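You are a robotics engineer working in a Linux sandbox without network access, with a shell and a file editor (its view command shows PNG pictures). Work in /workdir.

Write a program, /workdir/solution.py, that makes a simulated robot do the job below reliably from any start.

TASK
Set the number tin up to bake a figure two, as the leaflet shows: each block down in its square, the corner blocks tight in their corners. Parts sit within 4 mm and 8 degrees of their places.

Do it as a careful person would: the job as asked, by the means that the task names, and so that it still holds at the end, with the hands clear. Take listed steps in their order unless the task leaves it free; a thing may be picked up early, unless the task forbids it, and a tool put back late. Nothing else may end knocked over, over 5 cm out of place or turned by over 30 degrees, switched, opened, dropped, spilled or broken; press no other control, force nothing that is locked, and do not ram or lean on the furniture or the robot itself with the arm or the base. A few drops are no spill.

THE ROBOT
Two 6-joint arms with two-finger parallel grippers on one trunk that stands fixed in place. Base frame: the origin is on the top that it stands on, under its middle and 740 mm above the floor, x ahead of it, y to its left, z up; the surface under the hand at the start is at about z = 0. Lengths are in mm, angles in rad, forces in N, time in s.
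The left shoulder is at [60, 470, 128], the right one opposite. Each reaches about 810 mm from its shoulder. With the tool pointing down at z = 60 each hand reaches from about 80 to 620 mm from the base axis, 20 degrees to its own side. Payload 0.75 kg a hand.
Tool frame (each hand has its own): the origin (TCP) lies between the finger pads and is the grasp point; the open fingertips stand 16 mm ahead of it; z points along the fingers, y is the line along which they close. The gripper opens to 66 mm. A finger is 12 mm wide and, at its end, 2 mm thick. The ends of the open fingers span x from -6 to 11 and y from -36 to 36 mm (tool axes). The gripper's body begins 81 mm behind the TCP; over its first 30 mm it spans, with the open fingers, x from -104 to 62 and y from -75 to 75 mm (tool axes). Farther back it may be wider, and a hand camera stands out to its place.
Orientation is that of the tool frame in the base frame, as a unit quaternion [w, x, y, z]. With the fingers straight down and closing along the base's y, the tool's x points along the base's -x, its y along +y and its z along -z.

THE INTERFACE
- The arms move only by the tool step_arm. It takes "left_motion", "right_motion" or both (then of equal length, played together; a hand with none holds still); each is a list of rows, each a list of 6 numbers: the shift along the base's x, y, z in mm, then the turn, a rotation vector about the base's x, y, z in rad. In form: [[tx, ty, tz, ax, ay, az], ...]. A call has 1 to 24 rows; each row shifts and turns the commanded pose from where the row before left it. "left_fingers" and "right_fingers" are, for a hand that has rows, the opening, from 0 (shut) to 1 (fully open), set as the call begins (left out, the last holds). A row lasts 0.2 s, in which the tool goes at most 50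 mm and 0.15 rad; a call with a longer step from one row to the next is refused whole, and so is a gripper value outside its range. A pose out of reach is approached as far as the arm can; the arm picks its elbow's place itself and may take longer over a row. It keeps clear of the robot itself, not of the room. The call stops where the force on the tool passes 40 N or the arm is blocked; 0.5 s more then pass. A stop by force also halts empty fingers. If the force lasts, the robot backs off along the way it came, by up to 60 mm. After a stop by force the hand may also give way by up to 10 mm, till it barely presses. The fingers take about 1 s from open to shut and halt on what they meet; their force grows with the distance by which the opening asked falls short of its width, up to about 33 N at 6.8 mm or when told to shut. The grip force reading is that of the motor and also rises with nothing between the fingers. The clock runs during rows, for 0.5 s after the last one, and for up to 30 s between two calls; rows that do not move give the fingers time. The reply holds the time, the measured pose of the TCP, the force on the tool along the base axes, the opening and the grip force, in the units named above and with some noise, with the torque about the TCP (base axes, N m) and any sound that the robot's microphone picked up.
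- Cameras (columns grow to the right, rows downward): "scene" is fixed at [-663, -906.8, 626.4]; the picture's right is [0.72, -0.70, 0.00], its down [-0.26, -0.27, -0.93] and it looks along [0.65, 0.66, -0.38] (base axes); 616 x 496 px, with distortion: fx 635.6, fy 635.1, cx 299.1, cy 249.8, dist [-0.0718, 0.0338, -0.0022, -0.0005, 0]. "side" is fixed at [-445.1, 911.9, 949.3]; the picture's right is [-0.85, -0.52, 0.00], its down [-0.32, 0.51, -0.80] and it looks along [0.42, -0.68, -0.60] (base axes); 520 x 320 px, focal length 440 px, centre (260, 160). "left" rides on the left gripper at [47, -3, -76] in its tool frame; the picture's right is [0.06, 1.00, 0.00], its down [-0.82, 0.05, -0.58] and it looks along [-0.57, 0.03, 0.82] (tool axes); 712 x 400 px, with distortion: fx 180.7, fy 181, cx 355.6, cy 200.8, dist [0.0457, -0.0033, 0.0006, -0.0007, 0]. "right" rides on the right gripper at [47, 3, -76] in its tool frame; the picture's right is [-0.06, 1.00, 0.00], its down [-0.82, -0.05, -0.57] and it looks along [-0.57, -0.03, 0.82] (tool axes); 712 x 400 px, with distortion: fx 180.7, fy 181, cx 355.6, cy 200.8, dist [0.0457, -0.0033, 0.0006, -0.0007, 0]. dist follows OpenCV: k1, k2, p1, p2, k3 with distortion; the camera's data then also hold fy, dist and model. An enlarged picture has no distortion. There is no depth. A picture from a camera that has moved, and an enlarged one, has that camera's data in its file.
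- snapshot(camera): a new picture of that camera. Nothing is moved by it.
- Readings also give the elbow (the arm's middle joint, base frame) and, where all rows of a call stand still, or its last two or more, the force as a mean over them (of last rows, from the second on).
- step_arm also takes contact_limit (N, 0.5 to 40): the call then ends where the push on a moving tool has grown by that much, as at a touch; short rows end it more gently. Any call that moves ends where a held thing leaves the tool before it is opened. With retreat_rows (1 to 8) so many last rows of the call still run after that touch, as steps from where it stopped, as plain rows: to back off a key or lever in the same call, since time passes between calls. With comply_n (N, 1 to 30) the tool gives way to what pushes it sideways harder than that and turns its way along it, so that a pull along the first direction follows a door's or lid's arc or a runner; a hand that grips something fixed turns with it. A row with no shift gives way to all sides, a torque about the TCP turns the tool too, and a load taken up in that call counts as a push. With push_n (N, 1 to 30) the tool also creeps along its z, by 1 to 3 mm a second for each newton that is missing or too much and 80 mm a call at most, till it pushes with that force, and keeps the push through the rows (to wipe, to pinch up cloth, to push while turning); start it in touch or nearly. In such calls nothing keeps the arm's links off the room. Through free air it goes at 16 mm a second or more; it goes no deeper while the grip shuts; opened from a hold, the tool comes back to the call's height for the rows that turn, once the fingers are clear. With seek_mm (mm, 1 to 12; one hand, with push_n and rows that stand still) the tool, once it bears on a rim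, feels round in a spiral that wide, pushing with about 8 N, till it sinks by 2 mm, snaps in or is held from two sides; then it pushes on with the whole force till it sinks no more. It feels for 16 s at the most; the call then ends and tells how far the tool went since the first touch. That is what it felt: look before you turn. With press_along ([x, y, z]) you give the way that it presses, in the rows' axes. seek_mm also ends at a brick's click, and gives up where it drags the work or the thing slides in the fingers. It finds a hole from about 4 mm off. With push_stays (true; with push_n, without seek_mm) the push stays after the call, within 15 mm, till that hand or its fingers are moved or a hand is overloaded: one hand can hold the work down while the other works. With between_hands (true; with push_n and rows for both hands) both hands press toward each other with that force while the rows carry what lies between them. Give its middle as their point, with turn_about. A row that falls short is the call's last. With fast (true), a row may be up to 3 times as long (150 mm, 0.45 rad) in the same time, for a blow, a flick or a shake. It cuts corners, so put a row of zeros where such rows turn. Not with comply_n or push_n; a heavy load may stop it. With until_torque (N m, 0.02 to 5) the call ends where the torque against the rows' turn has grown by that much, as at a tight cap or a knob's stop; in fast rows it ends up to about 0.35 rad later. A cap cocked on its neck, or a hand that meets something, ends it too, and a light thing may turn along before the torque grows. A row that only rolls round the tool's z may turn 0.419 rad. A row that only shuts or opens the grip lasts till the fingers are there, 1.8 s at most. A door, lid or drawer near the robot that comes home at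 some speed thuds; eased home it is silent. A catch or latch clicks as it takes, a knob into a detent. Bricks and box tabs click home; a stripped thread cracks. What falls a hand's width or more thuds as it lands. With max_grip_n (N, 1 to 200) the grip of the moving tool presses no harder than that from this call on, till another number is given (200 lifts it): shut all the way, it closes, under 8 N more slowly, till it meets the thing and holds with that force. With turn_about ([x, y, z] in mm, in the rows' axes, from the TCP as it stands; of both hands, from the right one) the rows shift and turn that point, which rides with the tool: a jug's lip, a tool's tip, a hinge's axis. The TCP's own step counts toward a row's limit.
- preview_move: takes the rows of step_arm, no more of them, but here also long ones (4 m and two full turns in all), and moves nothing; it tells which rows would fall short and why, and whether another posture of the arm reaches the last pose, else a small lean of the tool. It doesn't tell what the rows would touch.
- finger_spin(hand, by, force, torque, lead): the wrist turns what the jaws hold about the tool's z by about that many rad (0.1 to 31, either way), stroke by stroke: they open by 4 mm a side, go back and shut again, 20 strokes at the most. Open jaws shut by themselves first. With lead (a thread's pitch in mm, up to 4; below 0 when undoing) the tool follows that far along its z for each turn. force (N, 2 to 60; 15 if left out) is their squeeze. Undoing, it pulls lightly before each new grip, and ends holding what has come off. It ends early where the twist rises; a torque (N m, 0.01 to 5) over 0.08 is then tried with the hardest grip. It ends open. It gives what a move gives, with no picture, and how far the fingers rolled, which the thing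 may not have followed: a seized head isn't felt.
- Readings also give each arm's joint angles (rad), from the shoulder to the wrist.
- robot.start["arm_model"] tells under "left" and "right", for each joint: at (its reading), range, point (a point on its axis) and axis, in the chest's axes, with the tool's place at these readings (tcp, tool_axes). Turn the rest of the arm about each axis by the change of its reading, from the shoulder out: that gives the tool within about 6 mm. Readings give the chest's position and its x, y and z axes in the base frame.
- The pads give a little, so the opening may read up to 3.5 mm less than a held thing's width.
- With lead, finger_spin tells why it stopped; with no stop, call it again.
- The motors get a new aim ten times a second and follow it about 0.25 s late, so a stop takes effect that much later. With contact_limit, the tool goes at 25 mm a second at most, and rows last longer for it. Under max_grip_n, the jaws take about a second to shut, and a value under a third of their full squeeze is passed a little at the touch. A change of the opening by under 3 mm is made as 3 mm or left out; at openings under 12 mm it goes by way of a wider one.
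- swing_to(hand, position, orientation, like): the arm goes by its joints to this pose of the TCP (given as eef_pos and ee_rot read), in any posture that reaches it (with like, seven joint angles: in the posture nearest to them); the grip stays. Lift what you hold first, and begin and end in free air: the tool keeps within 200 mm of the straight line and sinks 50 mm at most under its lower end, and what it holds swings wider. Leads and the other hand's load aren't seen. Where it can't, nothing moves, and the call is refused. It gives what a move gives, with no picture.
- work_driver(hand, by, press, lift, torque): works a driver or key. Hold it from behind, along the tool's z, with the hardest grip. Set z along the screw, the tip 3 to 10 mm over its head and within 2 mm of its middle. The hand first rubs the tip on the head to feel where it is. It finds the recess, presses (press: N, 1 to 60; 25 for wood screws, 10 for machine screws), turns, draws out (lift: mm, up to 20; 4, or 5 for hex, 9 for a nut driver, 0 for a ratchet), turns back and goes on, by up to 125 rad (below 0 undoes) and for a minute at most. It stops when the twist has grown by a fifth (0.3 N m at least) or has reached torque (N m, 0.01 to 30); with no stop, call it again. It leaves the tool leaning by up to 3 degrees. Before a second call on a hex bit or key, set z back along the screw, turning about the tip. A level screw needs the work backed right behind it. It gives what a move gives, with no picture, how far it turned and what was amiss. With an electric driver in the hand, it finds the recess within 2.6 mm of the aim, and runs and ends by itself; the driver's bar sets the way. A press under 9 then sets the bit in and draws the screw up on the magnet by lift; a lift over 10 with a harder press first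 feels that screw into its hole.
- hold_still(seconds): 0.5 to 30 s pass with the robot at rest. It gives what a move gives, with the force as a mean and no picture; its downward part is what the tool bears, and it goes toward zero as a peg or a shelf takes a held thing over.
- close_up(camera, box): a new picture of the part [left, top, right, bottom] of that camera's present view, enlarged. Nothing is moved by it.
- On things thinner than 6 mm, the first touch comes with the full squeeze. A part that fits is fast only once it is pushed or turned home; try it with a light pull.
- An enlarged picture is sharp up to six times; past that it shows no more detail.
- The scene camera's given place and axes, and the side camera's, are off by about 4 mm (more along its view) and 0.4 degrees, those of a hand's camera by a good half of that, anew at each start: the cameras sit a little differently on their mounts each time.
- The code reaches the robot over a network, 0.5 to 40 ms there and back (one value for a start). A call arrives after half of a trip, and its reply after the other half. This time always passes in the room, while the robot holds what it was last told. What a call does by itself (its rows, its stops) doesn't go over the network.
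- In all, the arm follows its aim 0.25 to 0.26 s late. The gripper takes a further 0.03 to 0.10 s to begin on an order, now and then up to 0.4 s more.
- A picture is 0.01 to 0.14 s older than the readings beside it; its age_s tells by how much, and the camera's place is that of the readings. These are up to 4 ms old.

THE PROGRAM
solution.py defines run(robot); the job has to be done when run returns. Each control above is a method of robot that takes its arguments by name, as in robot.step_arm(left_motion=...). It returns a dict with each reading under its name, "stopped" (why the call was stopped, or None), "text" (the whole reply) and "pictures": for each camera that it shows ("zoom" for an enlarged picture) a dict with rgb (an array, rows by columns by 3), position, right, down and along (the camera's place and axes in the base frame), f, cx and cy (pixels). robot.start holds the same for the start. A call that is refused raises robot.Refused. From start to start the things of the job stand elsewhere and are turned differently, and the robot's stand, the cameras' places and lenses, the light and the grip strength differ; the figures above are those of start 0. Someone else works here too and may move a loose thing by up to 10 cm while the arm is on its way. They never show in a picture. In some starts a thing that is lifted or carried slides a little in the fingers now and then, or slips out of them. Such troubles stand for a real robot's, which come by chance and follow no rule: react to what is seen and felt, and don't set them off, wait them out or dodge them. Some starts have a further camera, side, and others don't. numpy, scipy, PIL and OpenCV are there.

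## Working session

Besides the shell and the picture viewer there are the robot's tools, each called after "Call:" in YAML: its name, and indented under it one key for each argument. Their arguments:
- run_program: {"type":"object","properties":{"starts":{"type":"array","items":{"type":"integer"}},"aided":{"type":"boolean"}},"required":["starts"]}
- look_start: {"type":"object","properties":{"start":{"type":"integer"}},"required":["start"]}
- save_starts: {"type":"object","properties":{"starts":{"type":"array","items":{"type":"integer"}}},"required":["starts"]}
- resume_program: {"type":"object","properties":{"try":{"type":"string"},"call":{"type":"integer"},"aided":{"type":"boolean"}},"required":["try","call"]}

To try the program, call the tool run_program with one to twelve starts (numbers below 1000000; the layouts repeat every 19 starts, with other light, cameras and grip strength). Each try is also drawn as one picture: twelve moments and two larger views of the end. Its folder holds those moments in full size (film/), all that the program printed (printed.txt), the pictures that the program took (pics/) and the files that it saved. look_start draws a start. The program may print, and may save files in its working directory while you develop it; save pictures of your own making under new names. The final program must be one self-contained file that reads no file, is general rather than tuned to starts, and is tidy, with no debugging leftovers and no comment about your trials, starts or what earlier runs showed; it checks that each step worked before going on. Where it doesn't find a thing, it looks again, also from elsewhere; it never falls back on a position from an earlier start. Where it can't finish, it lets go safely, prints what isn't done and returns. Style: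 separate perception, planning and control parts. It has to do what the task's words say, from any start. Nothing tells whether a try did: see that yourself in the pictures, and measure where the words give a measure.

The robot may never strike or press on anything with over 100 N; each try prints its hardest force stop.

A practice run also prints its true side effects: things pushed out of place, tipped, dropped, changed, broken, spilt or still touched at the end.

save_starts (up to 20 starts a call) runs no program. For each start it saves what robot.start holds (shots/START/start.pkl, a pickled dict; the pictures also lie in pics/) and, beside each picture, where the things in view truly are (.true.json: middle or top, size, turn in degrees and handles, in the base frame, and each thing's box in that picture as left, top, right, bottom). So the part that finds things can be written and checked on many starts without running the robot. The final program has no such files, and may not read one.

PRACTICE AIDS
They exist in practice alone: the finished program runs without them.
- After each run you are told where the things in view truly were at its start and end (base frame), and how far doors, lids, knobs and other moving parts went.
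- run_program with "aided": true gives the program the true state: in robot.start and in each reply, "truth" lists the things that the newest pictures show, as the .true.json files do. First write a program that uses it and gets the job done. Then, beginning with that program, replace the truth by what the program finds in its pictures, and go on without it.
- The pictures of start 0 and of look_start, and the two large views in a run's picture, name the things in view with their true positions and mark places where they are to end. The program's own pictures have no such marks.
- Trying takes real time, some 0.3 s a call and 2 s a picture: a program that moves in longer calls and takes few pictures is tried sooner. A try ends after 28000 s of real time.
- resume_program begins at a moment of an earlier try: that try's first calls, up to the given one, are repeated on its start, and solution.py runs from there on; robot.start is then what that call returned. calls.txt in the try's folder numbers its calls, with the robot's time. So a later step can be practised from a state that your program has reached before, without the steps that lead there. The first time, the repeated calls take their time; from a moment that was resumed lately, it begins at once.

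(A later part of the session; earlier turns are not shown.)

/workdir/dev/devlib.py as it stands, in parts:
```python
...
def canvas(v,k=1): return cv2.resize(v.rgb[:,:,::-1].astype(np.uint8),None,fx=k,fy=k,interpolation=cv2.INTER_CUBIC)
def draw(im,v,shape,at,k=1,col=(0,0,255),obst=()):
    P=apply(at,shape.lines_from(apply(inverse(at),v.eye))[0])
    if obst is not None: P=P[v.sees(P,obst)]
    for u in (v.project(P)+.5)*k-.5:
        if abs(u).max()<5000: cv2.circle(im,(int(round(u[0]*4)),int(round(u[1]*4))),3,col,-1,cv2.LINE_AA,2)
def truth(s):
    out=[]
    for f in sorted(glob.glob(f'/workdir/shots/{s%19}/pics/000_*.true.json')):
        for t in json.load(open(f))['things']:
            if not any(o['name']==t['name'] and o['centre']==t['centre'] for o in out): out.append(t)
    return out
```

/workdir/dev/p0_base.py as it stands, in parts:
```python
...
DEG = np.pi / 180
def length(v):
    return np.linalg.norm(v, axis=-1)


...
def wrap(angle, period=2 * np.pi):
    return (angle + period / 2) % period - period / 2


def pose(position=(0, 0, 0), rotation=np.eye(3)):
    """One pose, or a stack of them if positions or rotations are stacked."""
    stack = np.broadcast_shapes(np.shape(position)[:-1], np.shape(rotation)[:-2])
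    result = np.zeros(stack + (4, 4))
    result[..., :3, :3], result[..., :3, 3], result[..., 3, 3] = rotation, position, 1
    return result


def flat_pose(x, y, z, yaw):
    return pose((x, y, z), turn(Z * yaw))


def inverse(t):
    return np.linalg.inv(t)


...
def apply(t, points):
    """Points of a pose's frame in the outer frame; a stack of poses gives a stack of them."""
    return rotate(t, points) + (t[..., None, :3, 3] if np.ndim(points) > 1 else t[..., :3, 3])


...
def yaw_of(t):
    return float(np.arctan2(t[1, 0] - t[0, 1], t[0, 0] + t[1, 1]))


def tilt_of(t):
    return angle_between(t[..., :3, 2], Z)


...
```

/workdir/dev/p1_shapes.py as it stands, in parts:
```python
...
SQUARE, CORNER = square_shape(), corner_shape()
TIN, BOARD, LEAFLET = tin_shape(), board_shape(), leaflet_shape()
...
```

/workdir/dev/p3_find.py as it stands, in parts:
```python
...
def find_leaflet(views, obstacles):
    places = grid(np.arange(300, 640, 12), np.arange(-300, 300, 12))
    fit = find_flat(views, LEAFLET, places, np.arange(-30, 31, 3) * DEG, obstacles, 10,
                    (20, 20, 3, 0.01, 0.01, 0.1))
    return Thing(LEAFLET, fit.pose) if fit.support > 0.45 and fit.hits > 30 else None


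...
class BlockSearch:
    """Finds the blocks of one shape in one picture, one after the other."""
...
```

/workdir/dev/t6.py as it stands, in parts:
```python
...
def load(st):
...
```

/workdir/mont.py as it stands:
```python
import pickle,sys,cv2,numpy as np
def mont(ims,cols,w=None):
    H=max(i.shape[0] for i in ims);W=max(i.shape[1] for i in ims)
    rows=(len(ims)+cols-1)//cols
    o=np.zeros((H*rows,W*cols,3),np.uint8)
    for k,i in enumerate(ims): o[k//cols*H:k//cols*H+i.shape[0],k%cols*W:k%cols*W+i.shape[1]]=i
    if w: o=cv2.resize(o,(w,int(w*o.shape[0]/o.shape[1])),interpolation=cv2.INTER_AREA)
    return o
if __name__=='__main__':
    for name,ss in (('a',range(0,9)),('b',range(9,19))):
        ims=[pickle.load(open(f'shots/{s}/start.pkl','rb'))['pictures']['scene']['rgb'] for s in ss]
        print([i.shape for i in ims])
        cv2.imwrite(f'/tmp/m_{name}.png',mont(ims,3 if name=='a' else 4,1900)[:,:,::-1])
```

```bash
cd /workdir; cat dev/devlib.py dev/x3.py dev/t6.py; cat tr.py
```

```text
import sys,pickle,json,glob,time,os
sys.path.insert(0,'/workdir')
for f in sorted(glob.glob('/workdir/dev/p[0-9]_*.py')): exec(compile(open(f).read(),f,'exec'))
from mont import mont
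np.set_printoptions(precision=2,suppress=True,linewidth=200)
def rotq(q): return Rotation.from_quat([q[1],q[2],q[3],q[0]]).as_matrix()
def rview(r,h,p,offset=np.zeros(3)):
    T=pose(r[h+'_eef_pos'],rotq(r[h+'_ee_rot'])); return View(p,T,T@pose(offset),offset,r[h+'_gripper_width'])
def start(i): return pickle.load(open(f'/workdir/shots/{i}/start.pkl','rb'))
def canvas(v,k=1): return cv2.resize(v.rgb[:,:,::-1].astype(np.uint8),None,fx=k,fy=k,interpolation=cv2.INTER_CUBIC)
def draw(im,v,shape,at,k=1,col=(0,0,255),obst=()):
    P=apply(at,shape.lines_from(apply(inverse(at),v.eye))[0])
    if obst is not None: P=P[v.sees(P,obst)]
    for u in (v.project(P)+.5)*k-.5:
        if abs(u).max()<5000: cv2.circle(im,(int(round(u[0]*4)),int(round(u[1]*4))),3,col,-1,cv2.LINE_AA,2)
def truth(s):
    out=[]
    for f in sorted(glob.glob(f'/workdir/shots/{s%19}/pics/000_*.true.json')):
        for t in json.load(open(f))['things']:
            if not any(o['name']==t['name'] and o['centre']==t['centre'] for o in out): out.append(t)
    return out
import pickle
class Rec:
    def __init__(s,robot): s.r=robot; s.start=robot.start; s.Refused=robot.Refused; s.last=robot.start; s.pics=[]; s.moves=[]
    def step_arm(s,**k):
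        s.last=s.r.step_arm(**k); s.moves.append((k,{a:b for a,b in s.last.items() if a!='pictures'})); return s.last
    def keep(s,cam,r): s.pics.append((cam,{a:b for a,b in s.last.items() if a!='pictures'},list(r['pictures'].values())[0],r.get('truth'))); return r
    def snapshot(s,camera): return s.keep(camera,s.r.snapshot(camera=camera))
    def close_up(s,camera,box): return s.keep(camera,s.r.close_up(camera=camera,box=box))
def run(robot):
    robot=Rec(robot); link=Link(robot); s=robot.start
    arms=[Arm(link,Hand(h,s['arm_model'][h],np.array(s['chest position']))) for h in ('left','right')]
    things=robot_itself([a.hand for a in arms])
    def go(a,T): a.travel(plan_travel(a.hand,a.tool,T,66,None,things))
    go(arms[1],resting_pose(arms[1].hand))
    for a in arms:
        o=a.hand.outward
        for tg,d,pf,boxes in ((np.array([520,0,60])+o*100,400,-X,[None]),(np.array([290,0,0])+o*20,380,o,[STRIP,None]),(np.array([280,0,0])+o*200,370,o,[STRIP]),(np.array([280,0,0])+o*370,370,o,[STRIP])):
            go(a,plan_look(a.hand,a.tool,tg,d,things,270,pf))
            for b in boxes: a.look(b)
    pickle.dump((s,robot.pics,robot.moves),open('log.pkl','wb'))
from devlib import *
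def level(H,v,fit):
    C=turn_between(fit.pose[:3,2],Z); T=turned(fit.pose,turn_vector(C),v.tool[:3,3]); H.sag=C@H.sag; H.rise-=T[2,3]; return shifted(T,-T[2,3]*Z)
def load(st):
    s,pics,moves=pickle.load(open(glob.glob(f'../runs/0[01][09]_start{st}/log.pkl')[0],'rb')); out={}
    for k,h in enumerate(('left','right')):
        H=Hand(h,s['arm_model'][h],np.array(s['chest position']))
        def V(i):
            _,r,p,_=pics[5*k+i]; T=pose(r[h+'_eef_pos'],rotq(r[h+'_ee_rot'])); return View(p,T,H.true(T),H.offset,r[h+'_gripper_width'])
        off=find_fingers([V(i) for i in (1,3,4)]); H.offset=off
        t=time.time(); v=V(1); f=find_tin(v,[])
        if f is None: print('NO TIN',st,h); continue
        tin=Thing(TIN,level(H,v,f)); out[h]=(H,tin,[V(i) for i in range(5)],f,time.time()-t)
    return out
if __name__=='__main__':
  for st in map(int,sys.argv[1:]):
    tr={t['name']:t for t in truth(st)}; out=load(st)
    for h,(H,tin,vs,f,dt) in out.items():
        def err(T,name,per,dx=0): t=tr[name]; return np.r_[apply(T,[dx,0,0])[:2]-t['centre'][:2],wrap(yaw_of(T)/DEG-t['yaw']-90,per)].round(1)
        t=time.time(); L=find_leaflet([vs[0]],[tin]); t1=time.time(); B=find_board(vs[3:],H.outward[1],[tin])
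        print(st,h,'off',H.offset.round(1),'sag',(turn_vector(H.sag)/DEG).round(1),round(H.rise,1),'tin',err(tin.pose,'number tin',180),f.hits,round(f.support,2),'leaf',L and err(L.pose,'number tin leaflet',180,96.5),'board',B and err(B.pose,('square' if h=='left' else 'corner')+' block board',90),np.round([dt,t1-t,time.time()-t1],1))
    pickle.dump({h:(o[0].sag,o[0].rise,o[0].offset,o[1].pose) for h,o in out.items()},open(f'/tmp/cal{st}.pkl','wb'))
import json,glob,sys
def truth(s):
    out=[]
    for f in sorted(glob.glob(f'shots/{s}/pics/000_*.true.json')):
        for t in json.load(open(f))['things']:
            if not any(o['name']==t['name'] and o['centre']==t['centre'] for o in out): out.append(t)
    return out
if __name__=='__main__':
  import pickle
  for s in range(19):
    st=pickle.load(open(f'shots/{s}/start.pkl','rb'))
    print('---',s,list(st['pictures']), st['left_eef_pos'],st['right_eef_pos'],st['chest position'], st['pictures']['scene']['position'], st['arm_model']['left']['point'][1])
    for t in sorted(truth(s),key=lambda t:t['name']): print('  ',t['name'],t['centre'],t['size'],t['yaw'],t['tilt'],t['foot_top_z'], {k:v for k,v in t.items() if k not in('name','centre','size','yaw','tilt','foot_top_z','box')})
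```

View /workdir/start0/pics/000_scene.png

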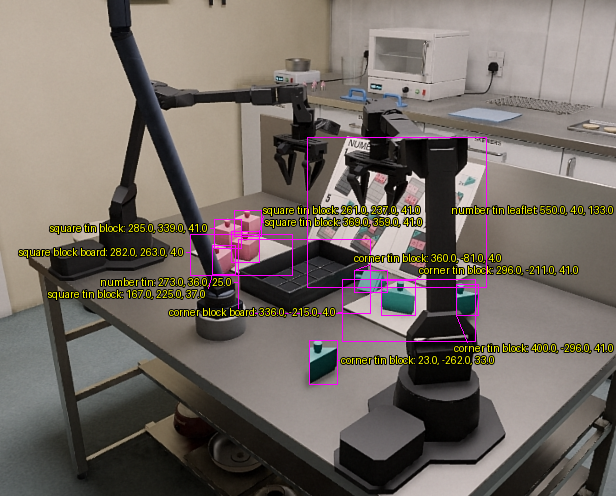

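```bash
cd /workdir; python tr.py | head -60; cat mont.py; cat dev/build.sh; ls runs/009_start19 runs/009_start19/pics; ls pics | head -50
```

```text
--- 0 ['scene', 'right', 'left', 'side'] [332.4, 117.3, 216.3] [331.2, -121.0, 216.6] [-0.0, -0.2, 127.9] [-663.  -906.8  626.4] [60.0, 470.0, 0.0]
   corner block board [336.0, -215.0, 4.0] [200.0, 200.0, 8.0] -91.0 0 [0.0, 8.0] {}
   corner tin block [296.0, -211.0, 41.0] [51.0, 51.0, 66.0] 158.0 0 [8.0, 74.0] {}
   corner tin block [23.0, -262.0, 33.0] [51.0, 51.0, 66.0] -135.0 0 [0.0, 66.0] {}
   corner tin block [360.0, -81.0, 4.0] [51.0, 51.0, 66.0] 12.0 92 [-33.0, 41.0] {}
   corner tin block [400.0, -296.0, 41.0] [51.0, 51.0, 66.0] -25.0 0 [8.0, 74.0] {}
   number tin [273.0, 36.0, 25.0] [163.0, 267.0, 50.0] -88.0 0 [0.0, 50.0] {}
   number tin leaflet [550.0, 4.0, 133.0] [420.0, 193.0, 265.0] -90.0 0 [0.0, 265.0] {}
   square block board [282.0, 263.0, 4.0] [200.0, 200.0, 8.0] -88.0 0 [0.0, 8.0] {}
   square tin block [285.0, 339.0, 41.0] [51.0, 51.0, 66.0] -168.0 0 [8.0, 74.0] {}
   square tin block [167.0, 225.0, 37.0] [51.0, 51.0, 66.0] 2.0 14 [-1.0, 76.0] {}
   square tin block [369.0, 359.0, 41.0] [51.0, 51.0, 66.0] 12.0 0 [8.0, 74.0] {}
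   square tin block [261.0, 237.0, 41.0] [51.0, 51.0, 66.0] 22.0 0 [8.0, 74.0] {}
--- 1 ['scene', 'right', 'left', 'side'] [374.0, 184.9, 217.5] [280.0, -69.8, 268.3] [-0.1, 0.0, 128.0] [-178.3 1194.5  642.4] [60.0, 470.0, 0.0]
   corner block board [350.0, -153.0, 4.0] [200.0, 200.0, 8.0] -81.0 0 [0.0, 8.0] {}
   corner tin block [224.0, -106.0, 38.0] [51.0, 51.0, 66.0] -146.0 12 [-1.0, 77.0] {}
   corner tin block [133.0, -275.0, 33.0] [51.0, 51.0, 66.0] 163.0 0 [0.0, 66.0] {}
   corner tin block [430.0, -145.0, 41.0] [51.0, 51.0, 66.0] 82.0 0 [8.0, 74.0] {}
   corner tin block [429.0, -296.0, 25.0] [51.0, 51.0, 66.0] -19.0 90 [0.0, 51.0] {}
   number tin [281.0, 73.0, 25.0] [163.0, 267.0, 50.0] 84.0 0 [0.0, 50.0] {}
   number tin leaflet [599.0, 128.0, 133.0] [420.0, 193.0, 265.0] -92.0 0 [0.0, 265.0] {}
   square block board [330.0, 305.0, 4.0] [200.0, 200.0, 8.0] -90.0 0 [0.0, 8.0] {}
   square tin block [217.0, 396.0, 39.0] [51.0, 51.0, 66.0] 40.0 12 [-1.0, 78.0] {}
   square tin block [282.0, 257.0, 41.0] [51.0, 51.0, 66.0] -97.0 0 [8.0, 74.0] {}
   square tin block [321.0, 362.0, 41.0] [51.0, 51.0, 66.0] 103.0 0 [8.0, 74.0] {}
   square tin block [355.0, 281.0, 41.0] [51.0, 51.0, 66.0] 6.0 0 [8.0, 74.0] {}
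--- 2 ['scene', 'right', 'left', 'side'] [362.5, 206.7, 217.5] [326.6, -133.9, 268.7] [0.1, 0.1, 128.1] [280.7 937.7 320.5] [60.0, 470.0, 0.0]
   corner block board [274.0, -169.0, 4.0] [200.0, 200.0, 8.0] -85.0 0 [0.0, 8.0] {}
   corner tin block [287.0, -116.0, 41.0] [51.0, 51.0, 66.0] 51.0 0 [8.0, 74.0] {}
   corner tin block [212.0, -243.0, 41.0] [51.0, 51.0, 66.0] 172.0 0 [8.0, 74.0] {}
   corner tin block [412.0, -105.0, 0.0] [51.0, 51.0, 66.0] -72.0 90 [-36.0, 36.0] {}
   corner tin block [351.0, -267.0, 41.0] [51.0, 51.0, 66.0] -111.0 0 [8.0, 74.0] {}
   number tin [257.0, 63.0, 25.0] [163.0, 267.0, 50.0] -93.0 0 [0.0, 50.0] {}
   number tin leaflet [557.0, 86.0, 133.0] [420.0, 193.0, 265.0] -90.0 0 [0.0, 265.0] {}
   square block board [282.0, 321.0, 4.0] [200.0, 200.0, 8.0] -88.0 0 [0.0, 8.0] {}
   square tin block [229.0, 398.0, 41.0] [51.0, 51.0, 66.0] -126.0 0 [8.0, 74.0] {}
   square tin block [196.0, 241.0, 41.0] [51.0, 51.0, 66.0] -69.0 0 [8.0, 74.0] {}
   square tin block [339.0, 414.0, 41.0] [51.0, 51.0, 66.0] 115.0 0 [8.0, 74.0] {}
   square tin block [313.0, 225.0, 41.0] [51.0, 51.0, 66.0] 71.0 0 [8.0, 74.0] {}
--- 3 ['scene', 'right', 'left', 'side'] [317.7, 155.0, 281.8] [342.4, -82.5, 215.9] [-0.1, 0.1, 127.9] [-290.8 -579.4  506.2] [60.0, 470.0, 0.0]
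   corner block board [330.0, -155.0, 4.0] [200.0, 200.0, 8.0] -90.0 0 [0.0, 8.0] {}
   corner tin block [282.0, -107.0, 41.0] [51.0, 51.0, 66.0] -90.0 0 [8.0, 74.0] {}
   corner tin block [238.0, -295.0, 33.0] [51.0, 51.0, 66.0] -48.0 0 [0.0, 66.0] {}
   corner tin block [378.0, -107.0, 41.0] [51.0, 51.0, 66.0] 95.0 0 [8.0, 74.0] {}
   corner tin block [378.0, -203.0, 41.0] [51.0, 51.0, 66.0] -175.0 0 [8.0, 74.0] {}
   number tin [325.0, 75.0, 25.0] [163.0, 267.0, 50.0] -90.0 0 [0.0, 50.0] {}
   number tin leaflet [598.0, 71.0, 133.0] [420.0, 193.0, 265.0] -92.0 0 [0.0, 265.0] {}
   square block board [330.0, 305.0, 4.0] [200.0, 200.0, 8.0] -90.0 0 [0.0, 8.0] {}
   square tin block [235.0, 390.0, 41.0] [51.0, 51.0, 66.0] 7.0 0 [8.0, 74.0] {}
   square tin block [280.0, 207.0, 41.0] [51.0, 51.0, 66.0] -180.0 0 [8.0, 74.0] {}
   square tin block [333.0, 327.0, 41.0] [51.0, 51.0, 66.0] 91.0 0 [8.0, 74.0] {}
   square tin block [438.0, 326.0, 40.0] [51.0, 51.0, 66.0] 52.0 14 [-1.0, 80.0] {}
--- 4 ['scene', 'right', 'left', 'side'] [316.5, 157.1, 282.2] [346.9, -65.2, 216.3] [0.0, 0.1, 128.1] [-317.4 -534.3  342.5] [60.0, 470.0, 0.0]
   corner block board [330.0, -155.0, 4.0] [200.0, 200.0, 8.0] -90.0 0 [0.0, 8.0] {}
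   corner tin block [304.0, -49.0, 41.0] [51.0, 51.0, 66.0] 88.0 0 [8.0, 74.0] {}
   corner tin block [258.0, -233.0, 41.0] [51.0, 51.0, 66.0] 130.0 0 [8.0, 74.0] {}
   corner tin block [412.0, -107.0, 41.0] [51.0, 51.0, 66.0] -59.0 0 [8.0, 74.0] {}
   corner tin block [417.0, -233.0, 41.0] [51.0, 51.0, 66.0] -98.0 0 [8.0, 74.0] {}
   number tin [330.0, 95.0, 25.0] [163.0, 267.0, 50.0] -88.0 0 [0.0, 50.0] {}
   number tin leaflet [595.0, 109.0, 133.0] [420.0, 193.0, 265.0] -91.0 0 [0.0, 265.0] {}
import pickle,sys,cv2,numpy as np
def mont(ims,cols,w=None):
    H=max(i.shape[0] for i in ims);W=max(i.shape[1] for i in ims)
    rows=(len(ims)+cols-1)//cols
    o=np.zeros((H*rows,W*cols,3),np.uint8)
    for k,i in enumerate(ims): o[k//cols*H:k//cols*H+i.shape[0],k%cols*W:k%cols*W+i.shape[1]]=i
    if w: o=cv2.resize(o,(w,int(w*o.shape[0]/o.shape[1])),interpolation=cv2.INTER_AREA)
    return o
if __name__=='__main__':
    for name,ss in (('a',range(0,9)),('b',range(9,19))):
        ims=[pickle.load(open(f'shots/{s}/start.pkl','rb'))['pictures']['scene']['rgb'] for s in ss]
        print([i.shape for i in ims])
        cv2.imwrite(f'/tmp/m_{name}.png',mont(ims,3 if name=='a' else 4,1900)[:,:,::-1])
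#!/bin/sh
# usage: build.sh out parts...
out=$1; shift; cat "$@" > $out
runs/009_start19:
calls.txt
film
film.png
log.pkl
pics
printed.txt
solution.py

runs/009_start19/pics:
000_left.json
000_left.png
000_right.json
000_right.png
000_scene.json
000_scene.png
000_side.json
000_side.png
004_left.json
004_left.png
006_zoom.json
006_zoom.png
007_left.json
007_left.png
010_zoom.json
010_zoom.png
012_zoom.json
012_zoom.png
015_right.json
015_right.png
017_zoom.json
017_zoom.png
018_right.json
018_right.png
021_zoom.json
021_zoom.png
023_zoom.json
023_zoom.pngTraceback (most recent call last):
  File "/workdir/tr.py", line 13, in <module>
    for t in sorted(truth(s),key=lambda t:t['name']): print('  ',t['name'],t['centre'],t['size'],t['yaw'],t['tilt'],t['foot_top_z'], {k:v for k,v in t.items() if k not in('name','centre','size','yaw','tilt','foot_top_z','box')})
                                                      ~~~~~^^^^^^^^^^^^^^^^^^^^^^^^^^^^^^^^^^^^^^^^^^^^^^^^^^^^^^^^^^^^^^^^^^^^^^^^^^^^^^^^^^^^^^^^^^^^^^^^^^^^^^^^^^^^^^^^^^^^^^^^^^^^^^^^^^^^^^^^^^^^^^^^^^^^^^^^^^^^^^^^^^^^^^^^^
BrokenPipeError: [Errno 32] Broken pipe
```

```bash
cd /workdir/dev; cat > t7.py <<'E'
from devlib import *
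for s in range(19):
    T=truth(s)
    f=lambda n:' '.join(f"({t['centre'][0]:.0f},{t['centre'][1]:.0f},{t['centre'][2]:.0f}|{t['yaw']:.0f},{t['tilt']:.0f})" for t in T if t['name']==n)
    print(s,'T',f('number tin'),'L',f('number tin leaflet'),'\n   C',f('corner tin block'),'B',f('corner block board'),'\n   S',f('square tin block'),'B',f('square block board'))
E
python t7.py
```

```text
0 T (273,36,25|-88,0) L (550,4,133|-90,0) 
   C (296,-211,41|158,0) (23,-262,33|-135,0) (360,-81,4|12,92) (400,-296,41|-25,0) B (336,-215,4|-91,0) 
   S (285,339,41|-168,0) (167,225,37|2,14) (369,359,41|12,0) (261,237,41|22,0) B (282,263,4|-88,0)
1 T (281,73,25|84,0) L (599,128,133|-92,0) 
   C (224,-106,38|-146,12) (133,-275,33|163,0) (430,-145,41|82,0) (429,-296,25|-19,90) B (350,-153,4|-81,0) 
   S (217,396,39|40,12) (282,257,41|-97,0) (321,362,41|103,0) (355,281,41|6,0) B (330,305,4|-90,0)
2 T (257,63,25|-93,0) L (557,86,133|-90,0) 
   C (287,-116,41|51,0) (212,-243,41|172,0) (412,-105,0|-72,90) (351,-267,41|-111,0) B (274,-169,4|-85,0) 
   S (229,398,41|-126,0) (196,241,41|-69,0) (339,414,41|115,0) (313,225,41|71,0) B (282,321,4|-88,0)
3 T (325,75,25|-90,0) L (598,71,133|-92,0) 
   C (282,-107,41|-90,0) (238,-295,33|-48,0) (378,-107,41|95,0) (378,-203,41|-175,0) B (330,-155,4|-90,0) 
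   S (235,390,41|7,0) (280,207,41|-180,0) (333,327,41|91,0) (438,326,40|52,14) B (330,305,4|-90,0)
4 T (330,95,25|-88,0) L (595,109,133|-91,0) 
   C (304,-49,41|88,0) (258,-233,41|130,0) (412,-107,41|-59,0) (417,-233,41|-98,0) B (330,-155,4|-90,0) 
   S (313,314,41|166,0) (311,238,41|88,0) (444,394,38|-103,14) (386,271,41|-176,0) B (330,305,4|-90,0)
5 T (273,38,25|88,0) L (539,16,133|-86,0) 
   C (282,-96,41|-21,0) (153,-329,0|119,90) (423,-152,27|159,87) (351,-215,41|20,0) B (279,-199,4|-88,0) 
   S (269,345,41|44,0) (177,184,41|61,0) (396,277,38|-85,14) (387,185,39|-158,14) B (279,252,4|-92,0)
6 T (201,-17,25|-88,0) L (476,-39,133|-96,0) 
   C (182,-207,41|-90,0) (203,-398,25|19,90) (275,-181,41|-39,0) (351,-330,37|0,14) B (230,-255,4|-90,0) 
   S (199,315,41|4,0) (138,154,41|-61,0) (304,235,41|39,0) (266,137,41|-106,0) B (236,218,4|-92,0)
7 T (325,75,25|-90,0) L (575,96,133|-91,0) 
   C (240,-56,41|96,0) (300,-237,41|-76,0) (367,-63,41|24,0) (420,-225,41|-104,0) B (330,-155,4|-90,0) 
   S (316,411,41|-113,0) (256,278,41|-27,0) (399,340,41|-7,0) (367,215,39|-112,15) B (325,327,4|-92,0)
8 T (202,28,25|-96,0) L (503,40,133|-90,0) 
   C (169,-188,41|130,0) (188,-282,41|108,0) (343,-192,41|-117,0) (269,-145,41|-60,0) B (241,-197,4|-87,0) 
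   S (136,343,41|74,0) (113,208,38|108,12) (265,329,41|154,0) (261,209,41|-90,0) B (230,255,4|-90,0)
9 T (306,28,25|-93,0) L (576,-22,133|-89,0) 
   C (201,-91,25|-118,90) (232,-328,33|-66,0) (317,-209,41|-102,0) (402,-289,41|-16,0) B (324,-207,4|-110,0) 
   S (300,329,41|-88,0) (257,238,41|-84,0) (423,291,41|77,0) (371,217,41|-94,0) B (326,268,4|-94,0)
10 T (325,75,25|-90,0) L (600,111,133|-89,0) 
   C (287,-118,41|-100,0) (208,-305,33|-104,0) (435,-64,41|-43,0) (410,-164,41|-57,0) B (330,-155,4|-90,0) 
   S (228,398,39|-139,12) (267,233,41|166,0) (397,394,41|-108,0) (409,204,38|-100,14) B (345,315,4|-88,0)
11 T (251,77,25|-90,0) L (533,88,133|-94,0) 
   C (248,-131,41|27,0) (164,-284,37|63,13) (353,-71,41|-135,18) (395,-235,37|6,13) B (275,-175,4|-90,0) 
   S (232,353,41|-86,0) (193,257,41|31,0) (389,401,40|37,14) (315,230,41|-23,0) B (280,305,4|-90,0)
12 T (268,9,25|-90,0) L (525,8,133|-90,0) 
   C (183,-158,41|177,0) (188,-334,33|78,0) (384,-167,41|-85,0) (377,-307,41|-85,0) B (280,-205,4|-90,0) 
   S (219,355,41|69,0) (195,255,41|14,0) (300,314,41|145,0) (317,157,41|34,0) B (266,254,4|-103,0)
13 T (325,16,25|-87,0) L (587,16,133|-90,0) 
   C (312,-204,41|164,0) (270,-299,41|118,0) (410,-108,36|86,12) (423,-276,41|39,0) B (355,-228,4|-95,0) 
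   S (253,354,41|-47,0) (270,270,41|151,0) (389,326,41|134,0) (424,173,41|172,0) B (337,257,4|-91,0)
14 T (301,26,25|-86,0) L (592,58,133|-88,0) 
   C (285,-192,41|-13,0) (198,-353,0|149,90) (475,-138,25|138,90) (378,-253,41|-175,0) B (330,-205,4|-90,0) 
   S (307,298,41|-16,0) (241,210,41|-52,0) (439,324,38|160,12) (433,199,39|104,17) B (323,247,4|-90,0)
15 T (271,-6,25|91,0) L (548,-21,133|-91,0) 
   C (251,-209,41|13,0) (159,-326,33|35,0) (323,-158,41|96,0) (377,-290,41|-23,0) B (276,-207,4|-89,0) 
   S (251,339,41|-76,0) (271,173,41|23,0) (336,340,41|-9,0) (378,223,41|-66,0) B (280,255,4|-90,0)
16 T (317,18,25|-92,0) L (582,92,133|-88,0) 
   C (243,-137,41|-139,0) (198,-346,33|-148,0) (341,-146,41|99,0) (383,-278,41|8,0) B (297,-197,4|-86,0) 
   S (280,259,41|-156,0) (260,171,40|151,14) (400,330,41|97,0) (392,213,41|-168,0) B (328,292,4|-68,0)
17 T (316,-25,25|-84,0) L (584,-53,133|-92,0) 
   C (253,-182,37|-139,12) (287,-384,41|-100,0) (335,-316,41|-69,0) (446,-351,41|-58,0) B (338,-273,4|-73,0) 
   S (233,317,39|-175,20) (236,148,41|178,0) (388,320,38|123,11) (349,204,41|-115,0) B (330,205,4|-90,0)
18 T (325,-46,25|-86,0) L (594,-72,133|-89,0) 
   C (260,-230,41|99,0) (219,-381,33|-11,0) (385,-226,41|106,0) (442,-330,41|-64,0) B (347,-282,4|-79,0) 
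   S (290,320,38|-108,13) (269,97,40|-55,14) (379,211,41|115,0) (376,134,41|-93,0) B (330,205,4|-90,0)
```

```bash
cd /workdir/dev; cat > t8.py <<'E'
from t6 import *
for st in map(int,sys.argv[1:]):
    out=load(st); ims=[]
    for h,(H,tin,vs,f,dt) in out.items():
        shape=SQUARE if h=='left' else CORNER
        tr=[t for t in truth(st) if t['name']==shape.name+' tin block']
        for v in (vs[1],vs[3],vs[4]):
            t=time.time(); fits=BlockSearch(v,shape,[tin]).all(); dt=time.time()-t
            im=canvas(v); res=[]
            for f in fits:
                draw(im,v,shape,f.pose); c=apply(f.pose,[0,0,33]); b=min(tr,key=lambda t:length(c-t['centre']))
                res.append(f"{(c-b['centre']).round(0)} tilt {tilt_of(f.pose)/DEG:.0f}/{b['tilt']} yaw {wrap(yaw_of(f.pose)/DEG-b['yaw'],90):.0f} s{f.support:.2f} h{f.hits}")
            print(st,h,f'{dt:.1f}s',' | '.join(res)); ims.append(im)
    cv2.imwrite(f'/tmp/bs{st}.png',mont(ims,3,1900))
E
python t8.py 19 20 21
```

```text
19 left 0.4s 
19 left 0.6s [  1.  -6. -14.] tilt 83/14 yaw 4 s0.64 h84 | [ 1. -0. -8.] tilt 0/0 yaw 4 s0.80 h81
19 left 1.6s [ 4. -2.  0.] tilt 1/0 yaw 3 s0.91 h164 | [-4.  6. -1.] tilt 1/0 yaw 4 s0.86 h147 | [-2.  0. -0.] tilt 1/0 yaw 4 s0.89 h124 | [ 7. -7.  3.] tilt 8/14 yaw 4 s0.70 h78
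19 right 1.0s [  2. -16.  -6.] tilt 93/92 yaw -38 s0.95 h125
19 right 1.0s [ -0. -12.  -2.] tilt 93/92 yaw -36 s0.95 h123 | [ -1. -12.  -3.] tilt 0/0 yaw -1 s0.88 h120
19 right 0.6s [-1. -1. -4.] tilt 1/0 yaw -1 s0.88 h149 | [-2.  0. -2.] tilt 1/0 yaw -1 s0.91 h158
20 left 0.3s 
20 left 0.9s [-4.  4. -0.] tilt 1/0 yaw 3 s0.95 h108 | [-3.  1. -8.] tilt 1/0 yaw 3 s0.83 h85
20 left 1.1s [-4. -8. -1.] tilt 12/12 yaw 2 s0.91 h163 | [ 1. -1.  1.] tilt 1/0 yaw 3 s0.91 h164 | [-3. -3. -3.] tilt 1/0 yaw 3 s0.86 h142 | [ 3. -6. -1.] tilt 2/0 yaw 4 s0.92 h144
20 right 1.3s [-2. -6. 11.] tilt 5/12 yaw -1 s0.62 h85
20 right 1.5s [-2. -9.  1.] tilt 88/90 yaw -0 s1.00 h89 | [-5. -7. 10.] tilt 2/0 yaw -0 s0.91 h124 | [-1. -6. -2.] tilt 2/0 yaw 0 s0.89 h156 | [-4. -5.  2.] tilt 12/12 yaw -1 s0.88 h157
20 right 0.8s [-5. -7. -6.] tilt 88/90 yaw -0 s0.76 h136 | [-11.  -6.   0.] tilt 2/0 yaw 1 s0.91 h100
21 left 0.5s 
21 left 1.3s [-6. -3. -4.] tilt 1/0 yaw 1 s0.92 h155 | [-5. -3. -4.] tilt 1/0 yaw -0 s0.94 h130
21 left 1.1s [ 1.  0. -6.] tilt 1/0 yaw 1 s0.90 h167 | [-1.  2. -0.] tilt 1/0 yaw 1 s0.92 h128 | [ 2.  1. -4.] tilt 1/0 yaw 1 s0.87 h157 | [-1.  0. -2.] tilt 1/0 yaw 1 s0.93 h153
21 right 0.7s [-0. -4. -6.] tilt 90/90 yaw 43 s0.96 h123 | [-3.  2.  2.] tilt 1/0 yaw -3 s0.92 h54
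21 right 1.6s [ 8. -4. -6.] tilt 90/90 yaw 44 s0.99 h137 | [-0. -4. -2.] tilt 1/0 yaw -2 s0.95 h126 | [-0.  2. -0.] tilt 1/0 yaw -2 s0.98 h128 | [ 5.  1. -5.] tilt 1/0 yaw -2 s0.86 h147
21 right 1.2s [ -0. -11.  -5.] tilt 3/0 yaw -2 s0.90 h137 | [ 0. -4. -5.] tilt 2/0 yaw -2 s0.88 h153
```

View /tmp/bs19.png

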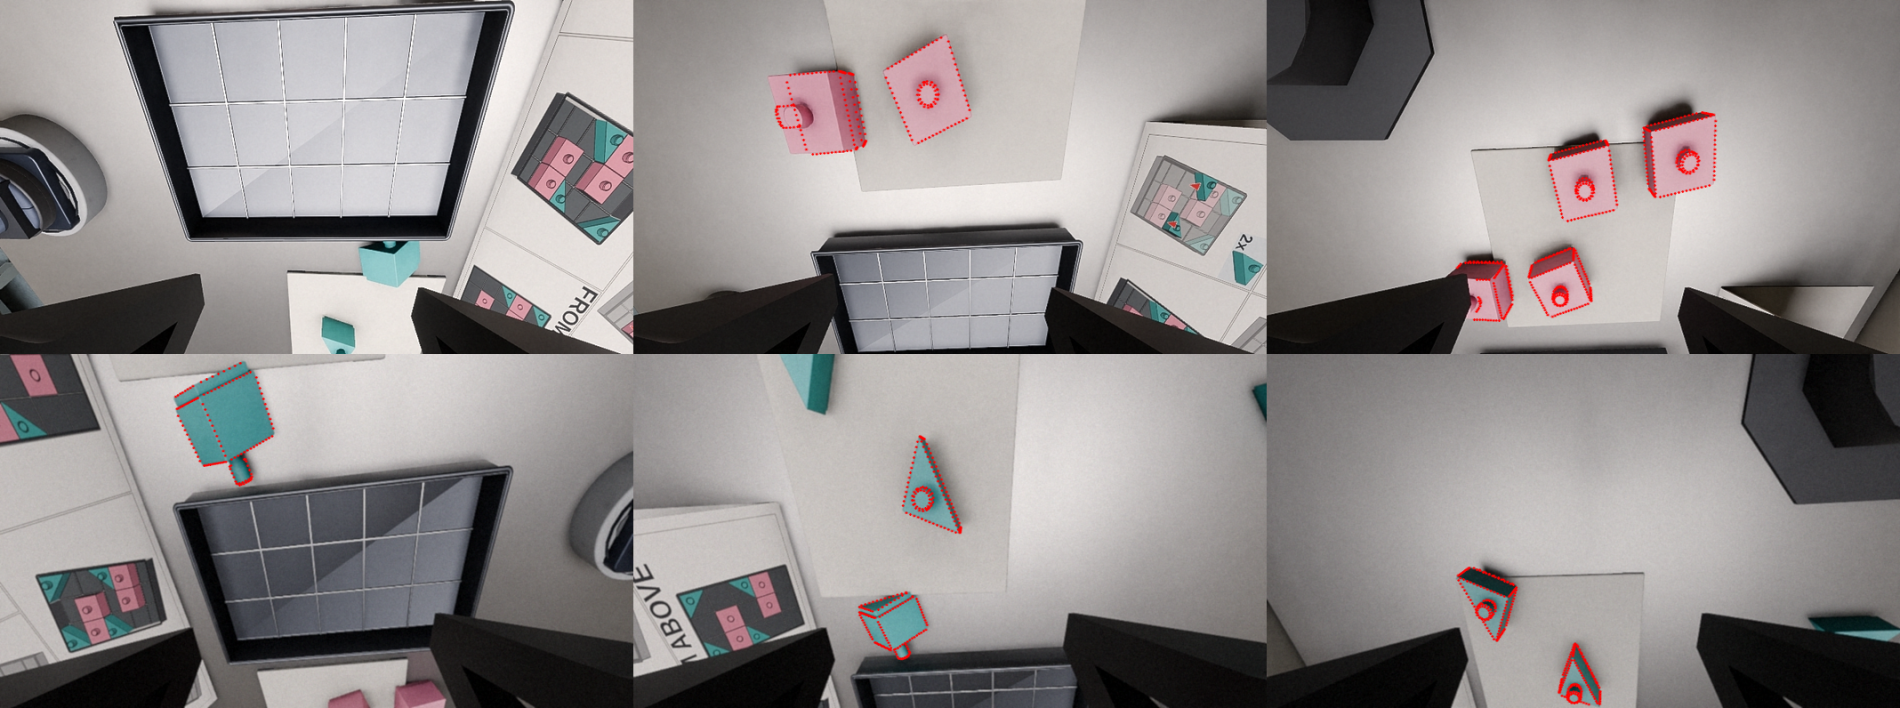

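```bash
cd /workdir/dev; cat > t9.py <<'E'
from t6 import *
ims=[]
for st in range(19,29):
    tr={t['name']:t for t in truth(st)}; out=load(st); t=tr['number tin leaflet']
    for h,(H,tin,vs,f,dt) in out.items():
        L=find_leaflet([vs[0]],[tin])
        e=np.r_[apply(L.pose,[96.5,0,0])[:2]-t['centre'][:2],wrap(yaw_of(L.pose)/DEG-t['yaw']-90,180)].round(1) if L else None
        print(st,h,e)
        if e is None or length(e[:2])>40 or (st==19):
            im=canvas(vs[0]); 
            if L: draw(im,vs[0],LEAFLET,L.pose)
            T=flat_pose(*t['centre'][:2],0,(t['yaw']+90)*DEG)@pose((-96.5,0,0)); draw(im,vs[0],LEAFLET,T,col=(0,255,0)); ims.append(im)
cv2.imwrite('/tmp/lf.png',mont(ims,2))
E
python t9.py; python -c "
import json;print(json.load(open('/workdir/runs/009_start19/pics/006_zoom.json')))"
```

```text
19 left [20.6  0.7  4.5]
19 right [162.7 -69.   -0.9]
20 left [8.9 1.1 5.7]
20 right [ -3.9 -10.    0.1]
21 left [ -3.1 -10.3   1.3]
21 right [12.6  1.9 -2.1]
22 left [-1.9 -2.7 -2.7]
22 right [  1.7 -11.5   1.2]
23 left [ 5.8 -2.3  0.6]
23 right [-2.5 -4.2  0.3]
24 left [-2.8 -5.2  1.1]
24 right [ 12.6 -25.8  -2.7]
25 left [-0.2  1.8 -1.3]
25 right [118.4 -72.6   1.3]
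26 left [ 8.6 -0.6  0.6]
26 right [ 2.  -4.5  2.2]
27 left [ -0.9 -14.6   1.8]
27 right [11.2 -5.  -3.4]
28 left [ 4.9 -0.9 -0.8]
28 right [-5.   1.6 -2.3]
{'position': [290.7, 124.0, 363.3], 'right': [0.9969, 0.0624, -0.0487], 'down': [0.0787, -0.7117, 0.6981], 'along': [0.0088, -0.6998, -0.7143], 'f': 375.3, 'cx': 354.5, 'cy': 397.5, 'age_s': 0.1}
```

View /tmp/lf.png

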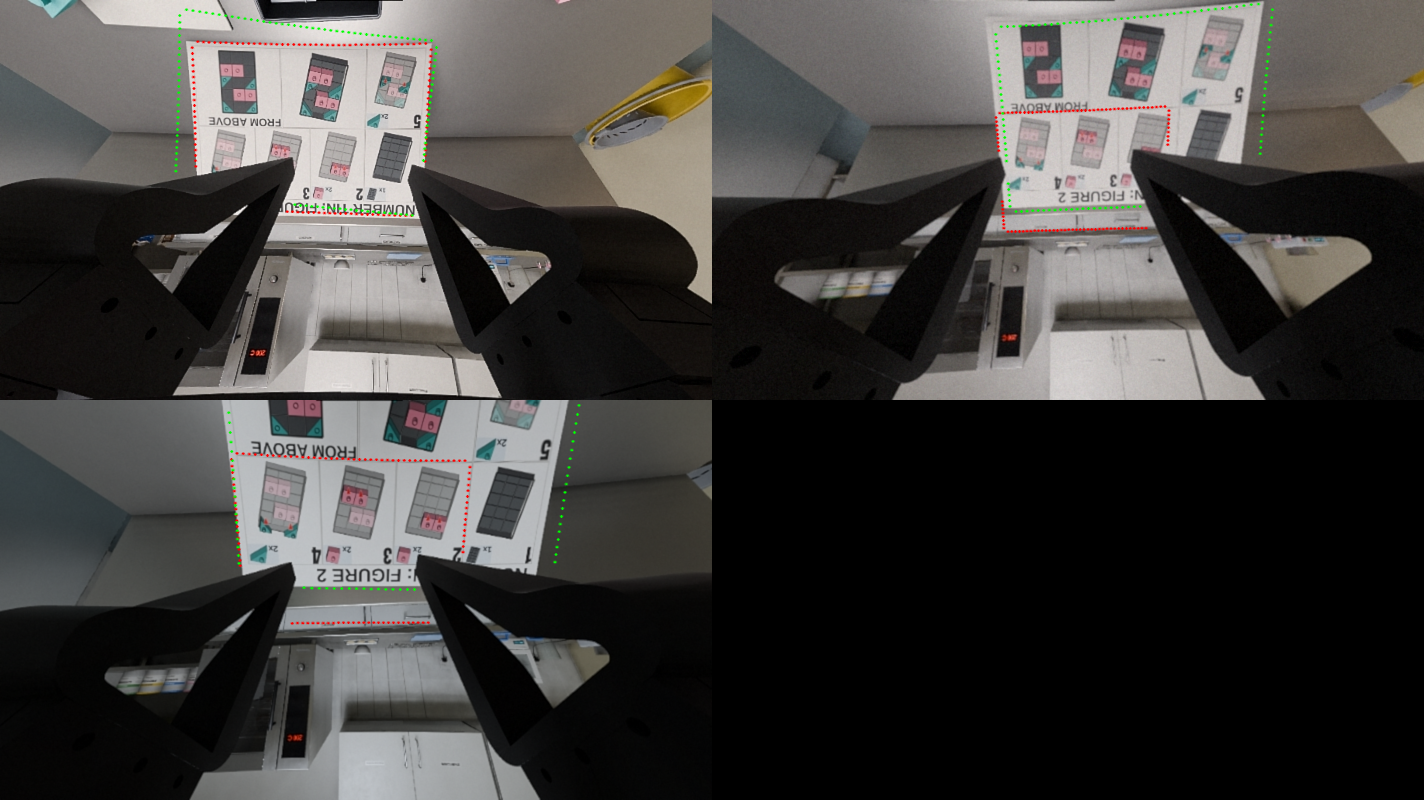

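```bash
cd /workdir/dev; cat > t9.py <<'E'
from t6 import *
ims=[]
for st in range(19,29):
    tr={t['name']:t for t in truth(st)}; out=load(st); t=tr['number tin leaflet']; u=tr['number tin']
    TL=flat_pose(*t['centre'][:2],0,(t['yaw']+90)*DEG)@pose((-96.5,0,0)); TT=flat_pose(*u['centre'][:2],0,wrap(u['yaw']+90,180)*DEG)
    for h,(H,tin,vs,f,dt) in out.items():
        v=vs[2]; T=tin.pose@inverse(TT)@TL
        L=find_leaflet([v],[tin])
        e=np.r_[(inverse(T)@L.pose)[:2,3],yaw_of(inverse(T)@L.pose)/DEG].round(1) if L else None
        print(st,h,e)
        if e is None or length(e[:2])>12 or (st==19):
            im=canvas(v); 
            if L: draw(im,v,LEAFLET,L.pose)
            draw(im,v,LEAFLET,T,col=(0,255,0)); ims.append(im[:260])
cv2.imwrite('/tmp/lf.png',mont(ims[:9],3,1900))
E
python t9.py
```

```text
19 left [   2.5 -106.5    0.4]
19 right [  0.9 114.5   1.2]
20 left [ 1.2 -6.5  3.4]
20 right [-2.1  1.5  2.5]
21 left None
21 right [2.  9.3 0.5]
22 left None
22 right [2.3 1.1 0.2]
23 left [10.4 47.7  0.9]
23 right [-186.7   92.2  -26.4]
24 left None
24 right [ 3.4 -0.2  1.6]
25 left [ 8.6 -6.7  0.4]
25 right [ 0.9 -7.7  0.4]
26 left None
26 right [2.5 0.1 0.7]
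27 left [   0.6 -106.4   -0.2]
27 right [163.5 138.5  -0.5]
28 left [   1.1 -108.7    0.2]
28 right None
```

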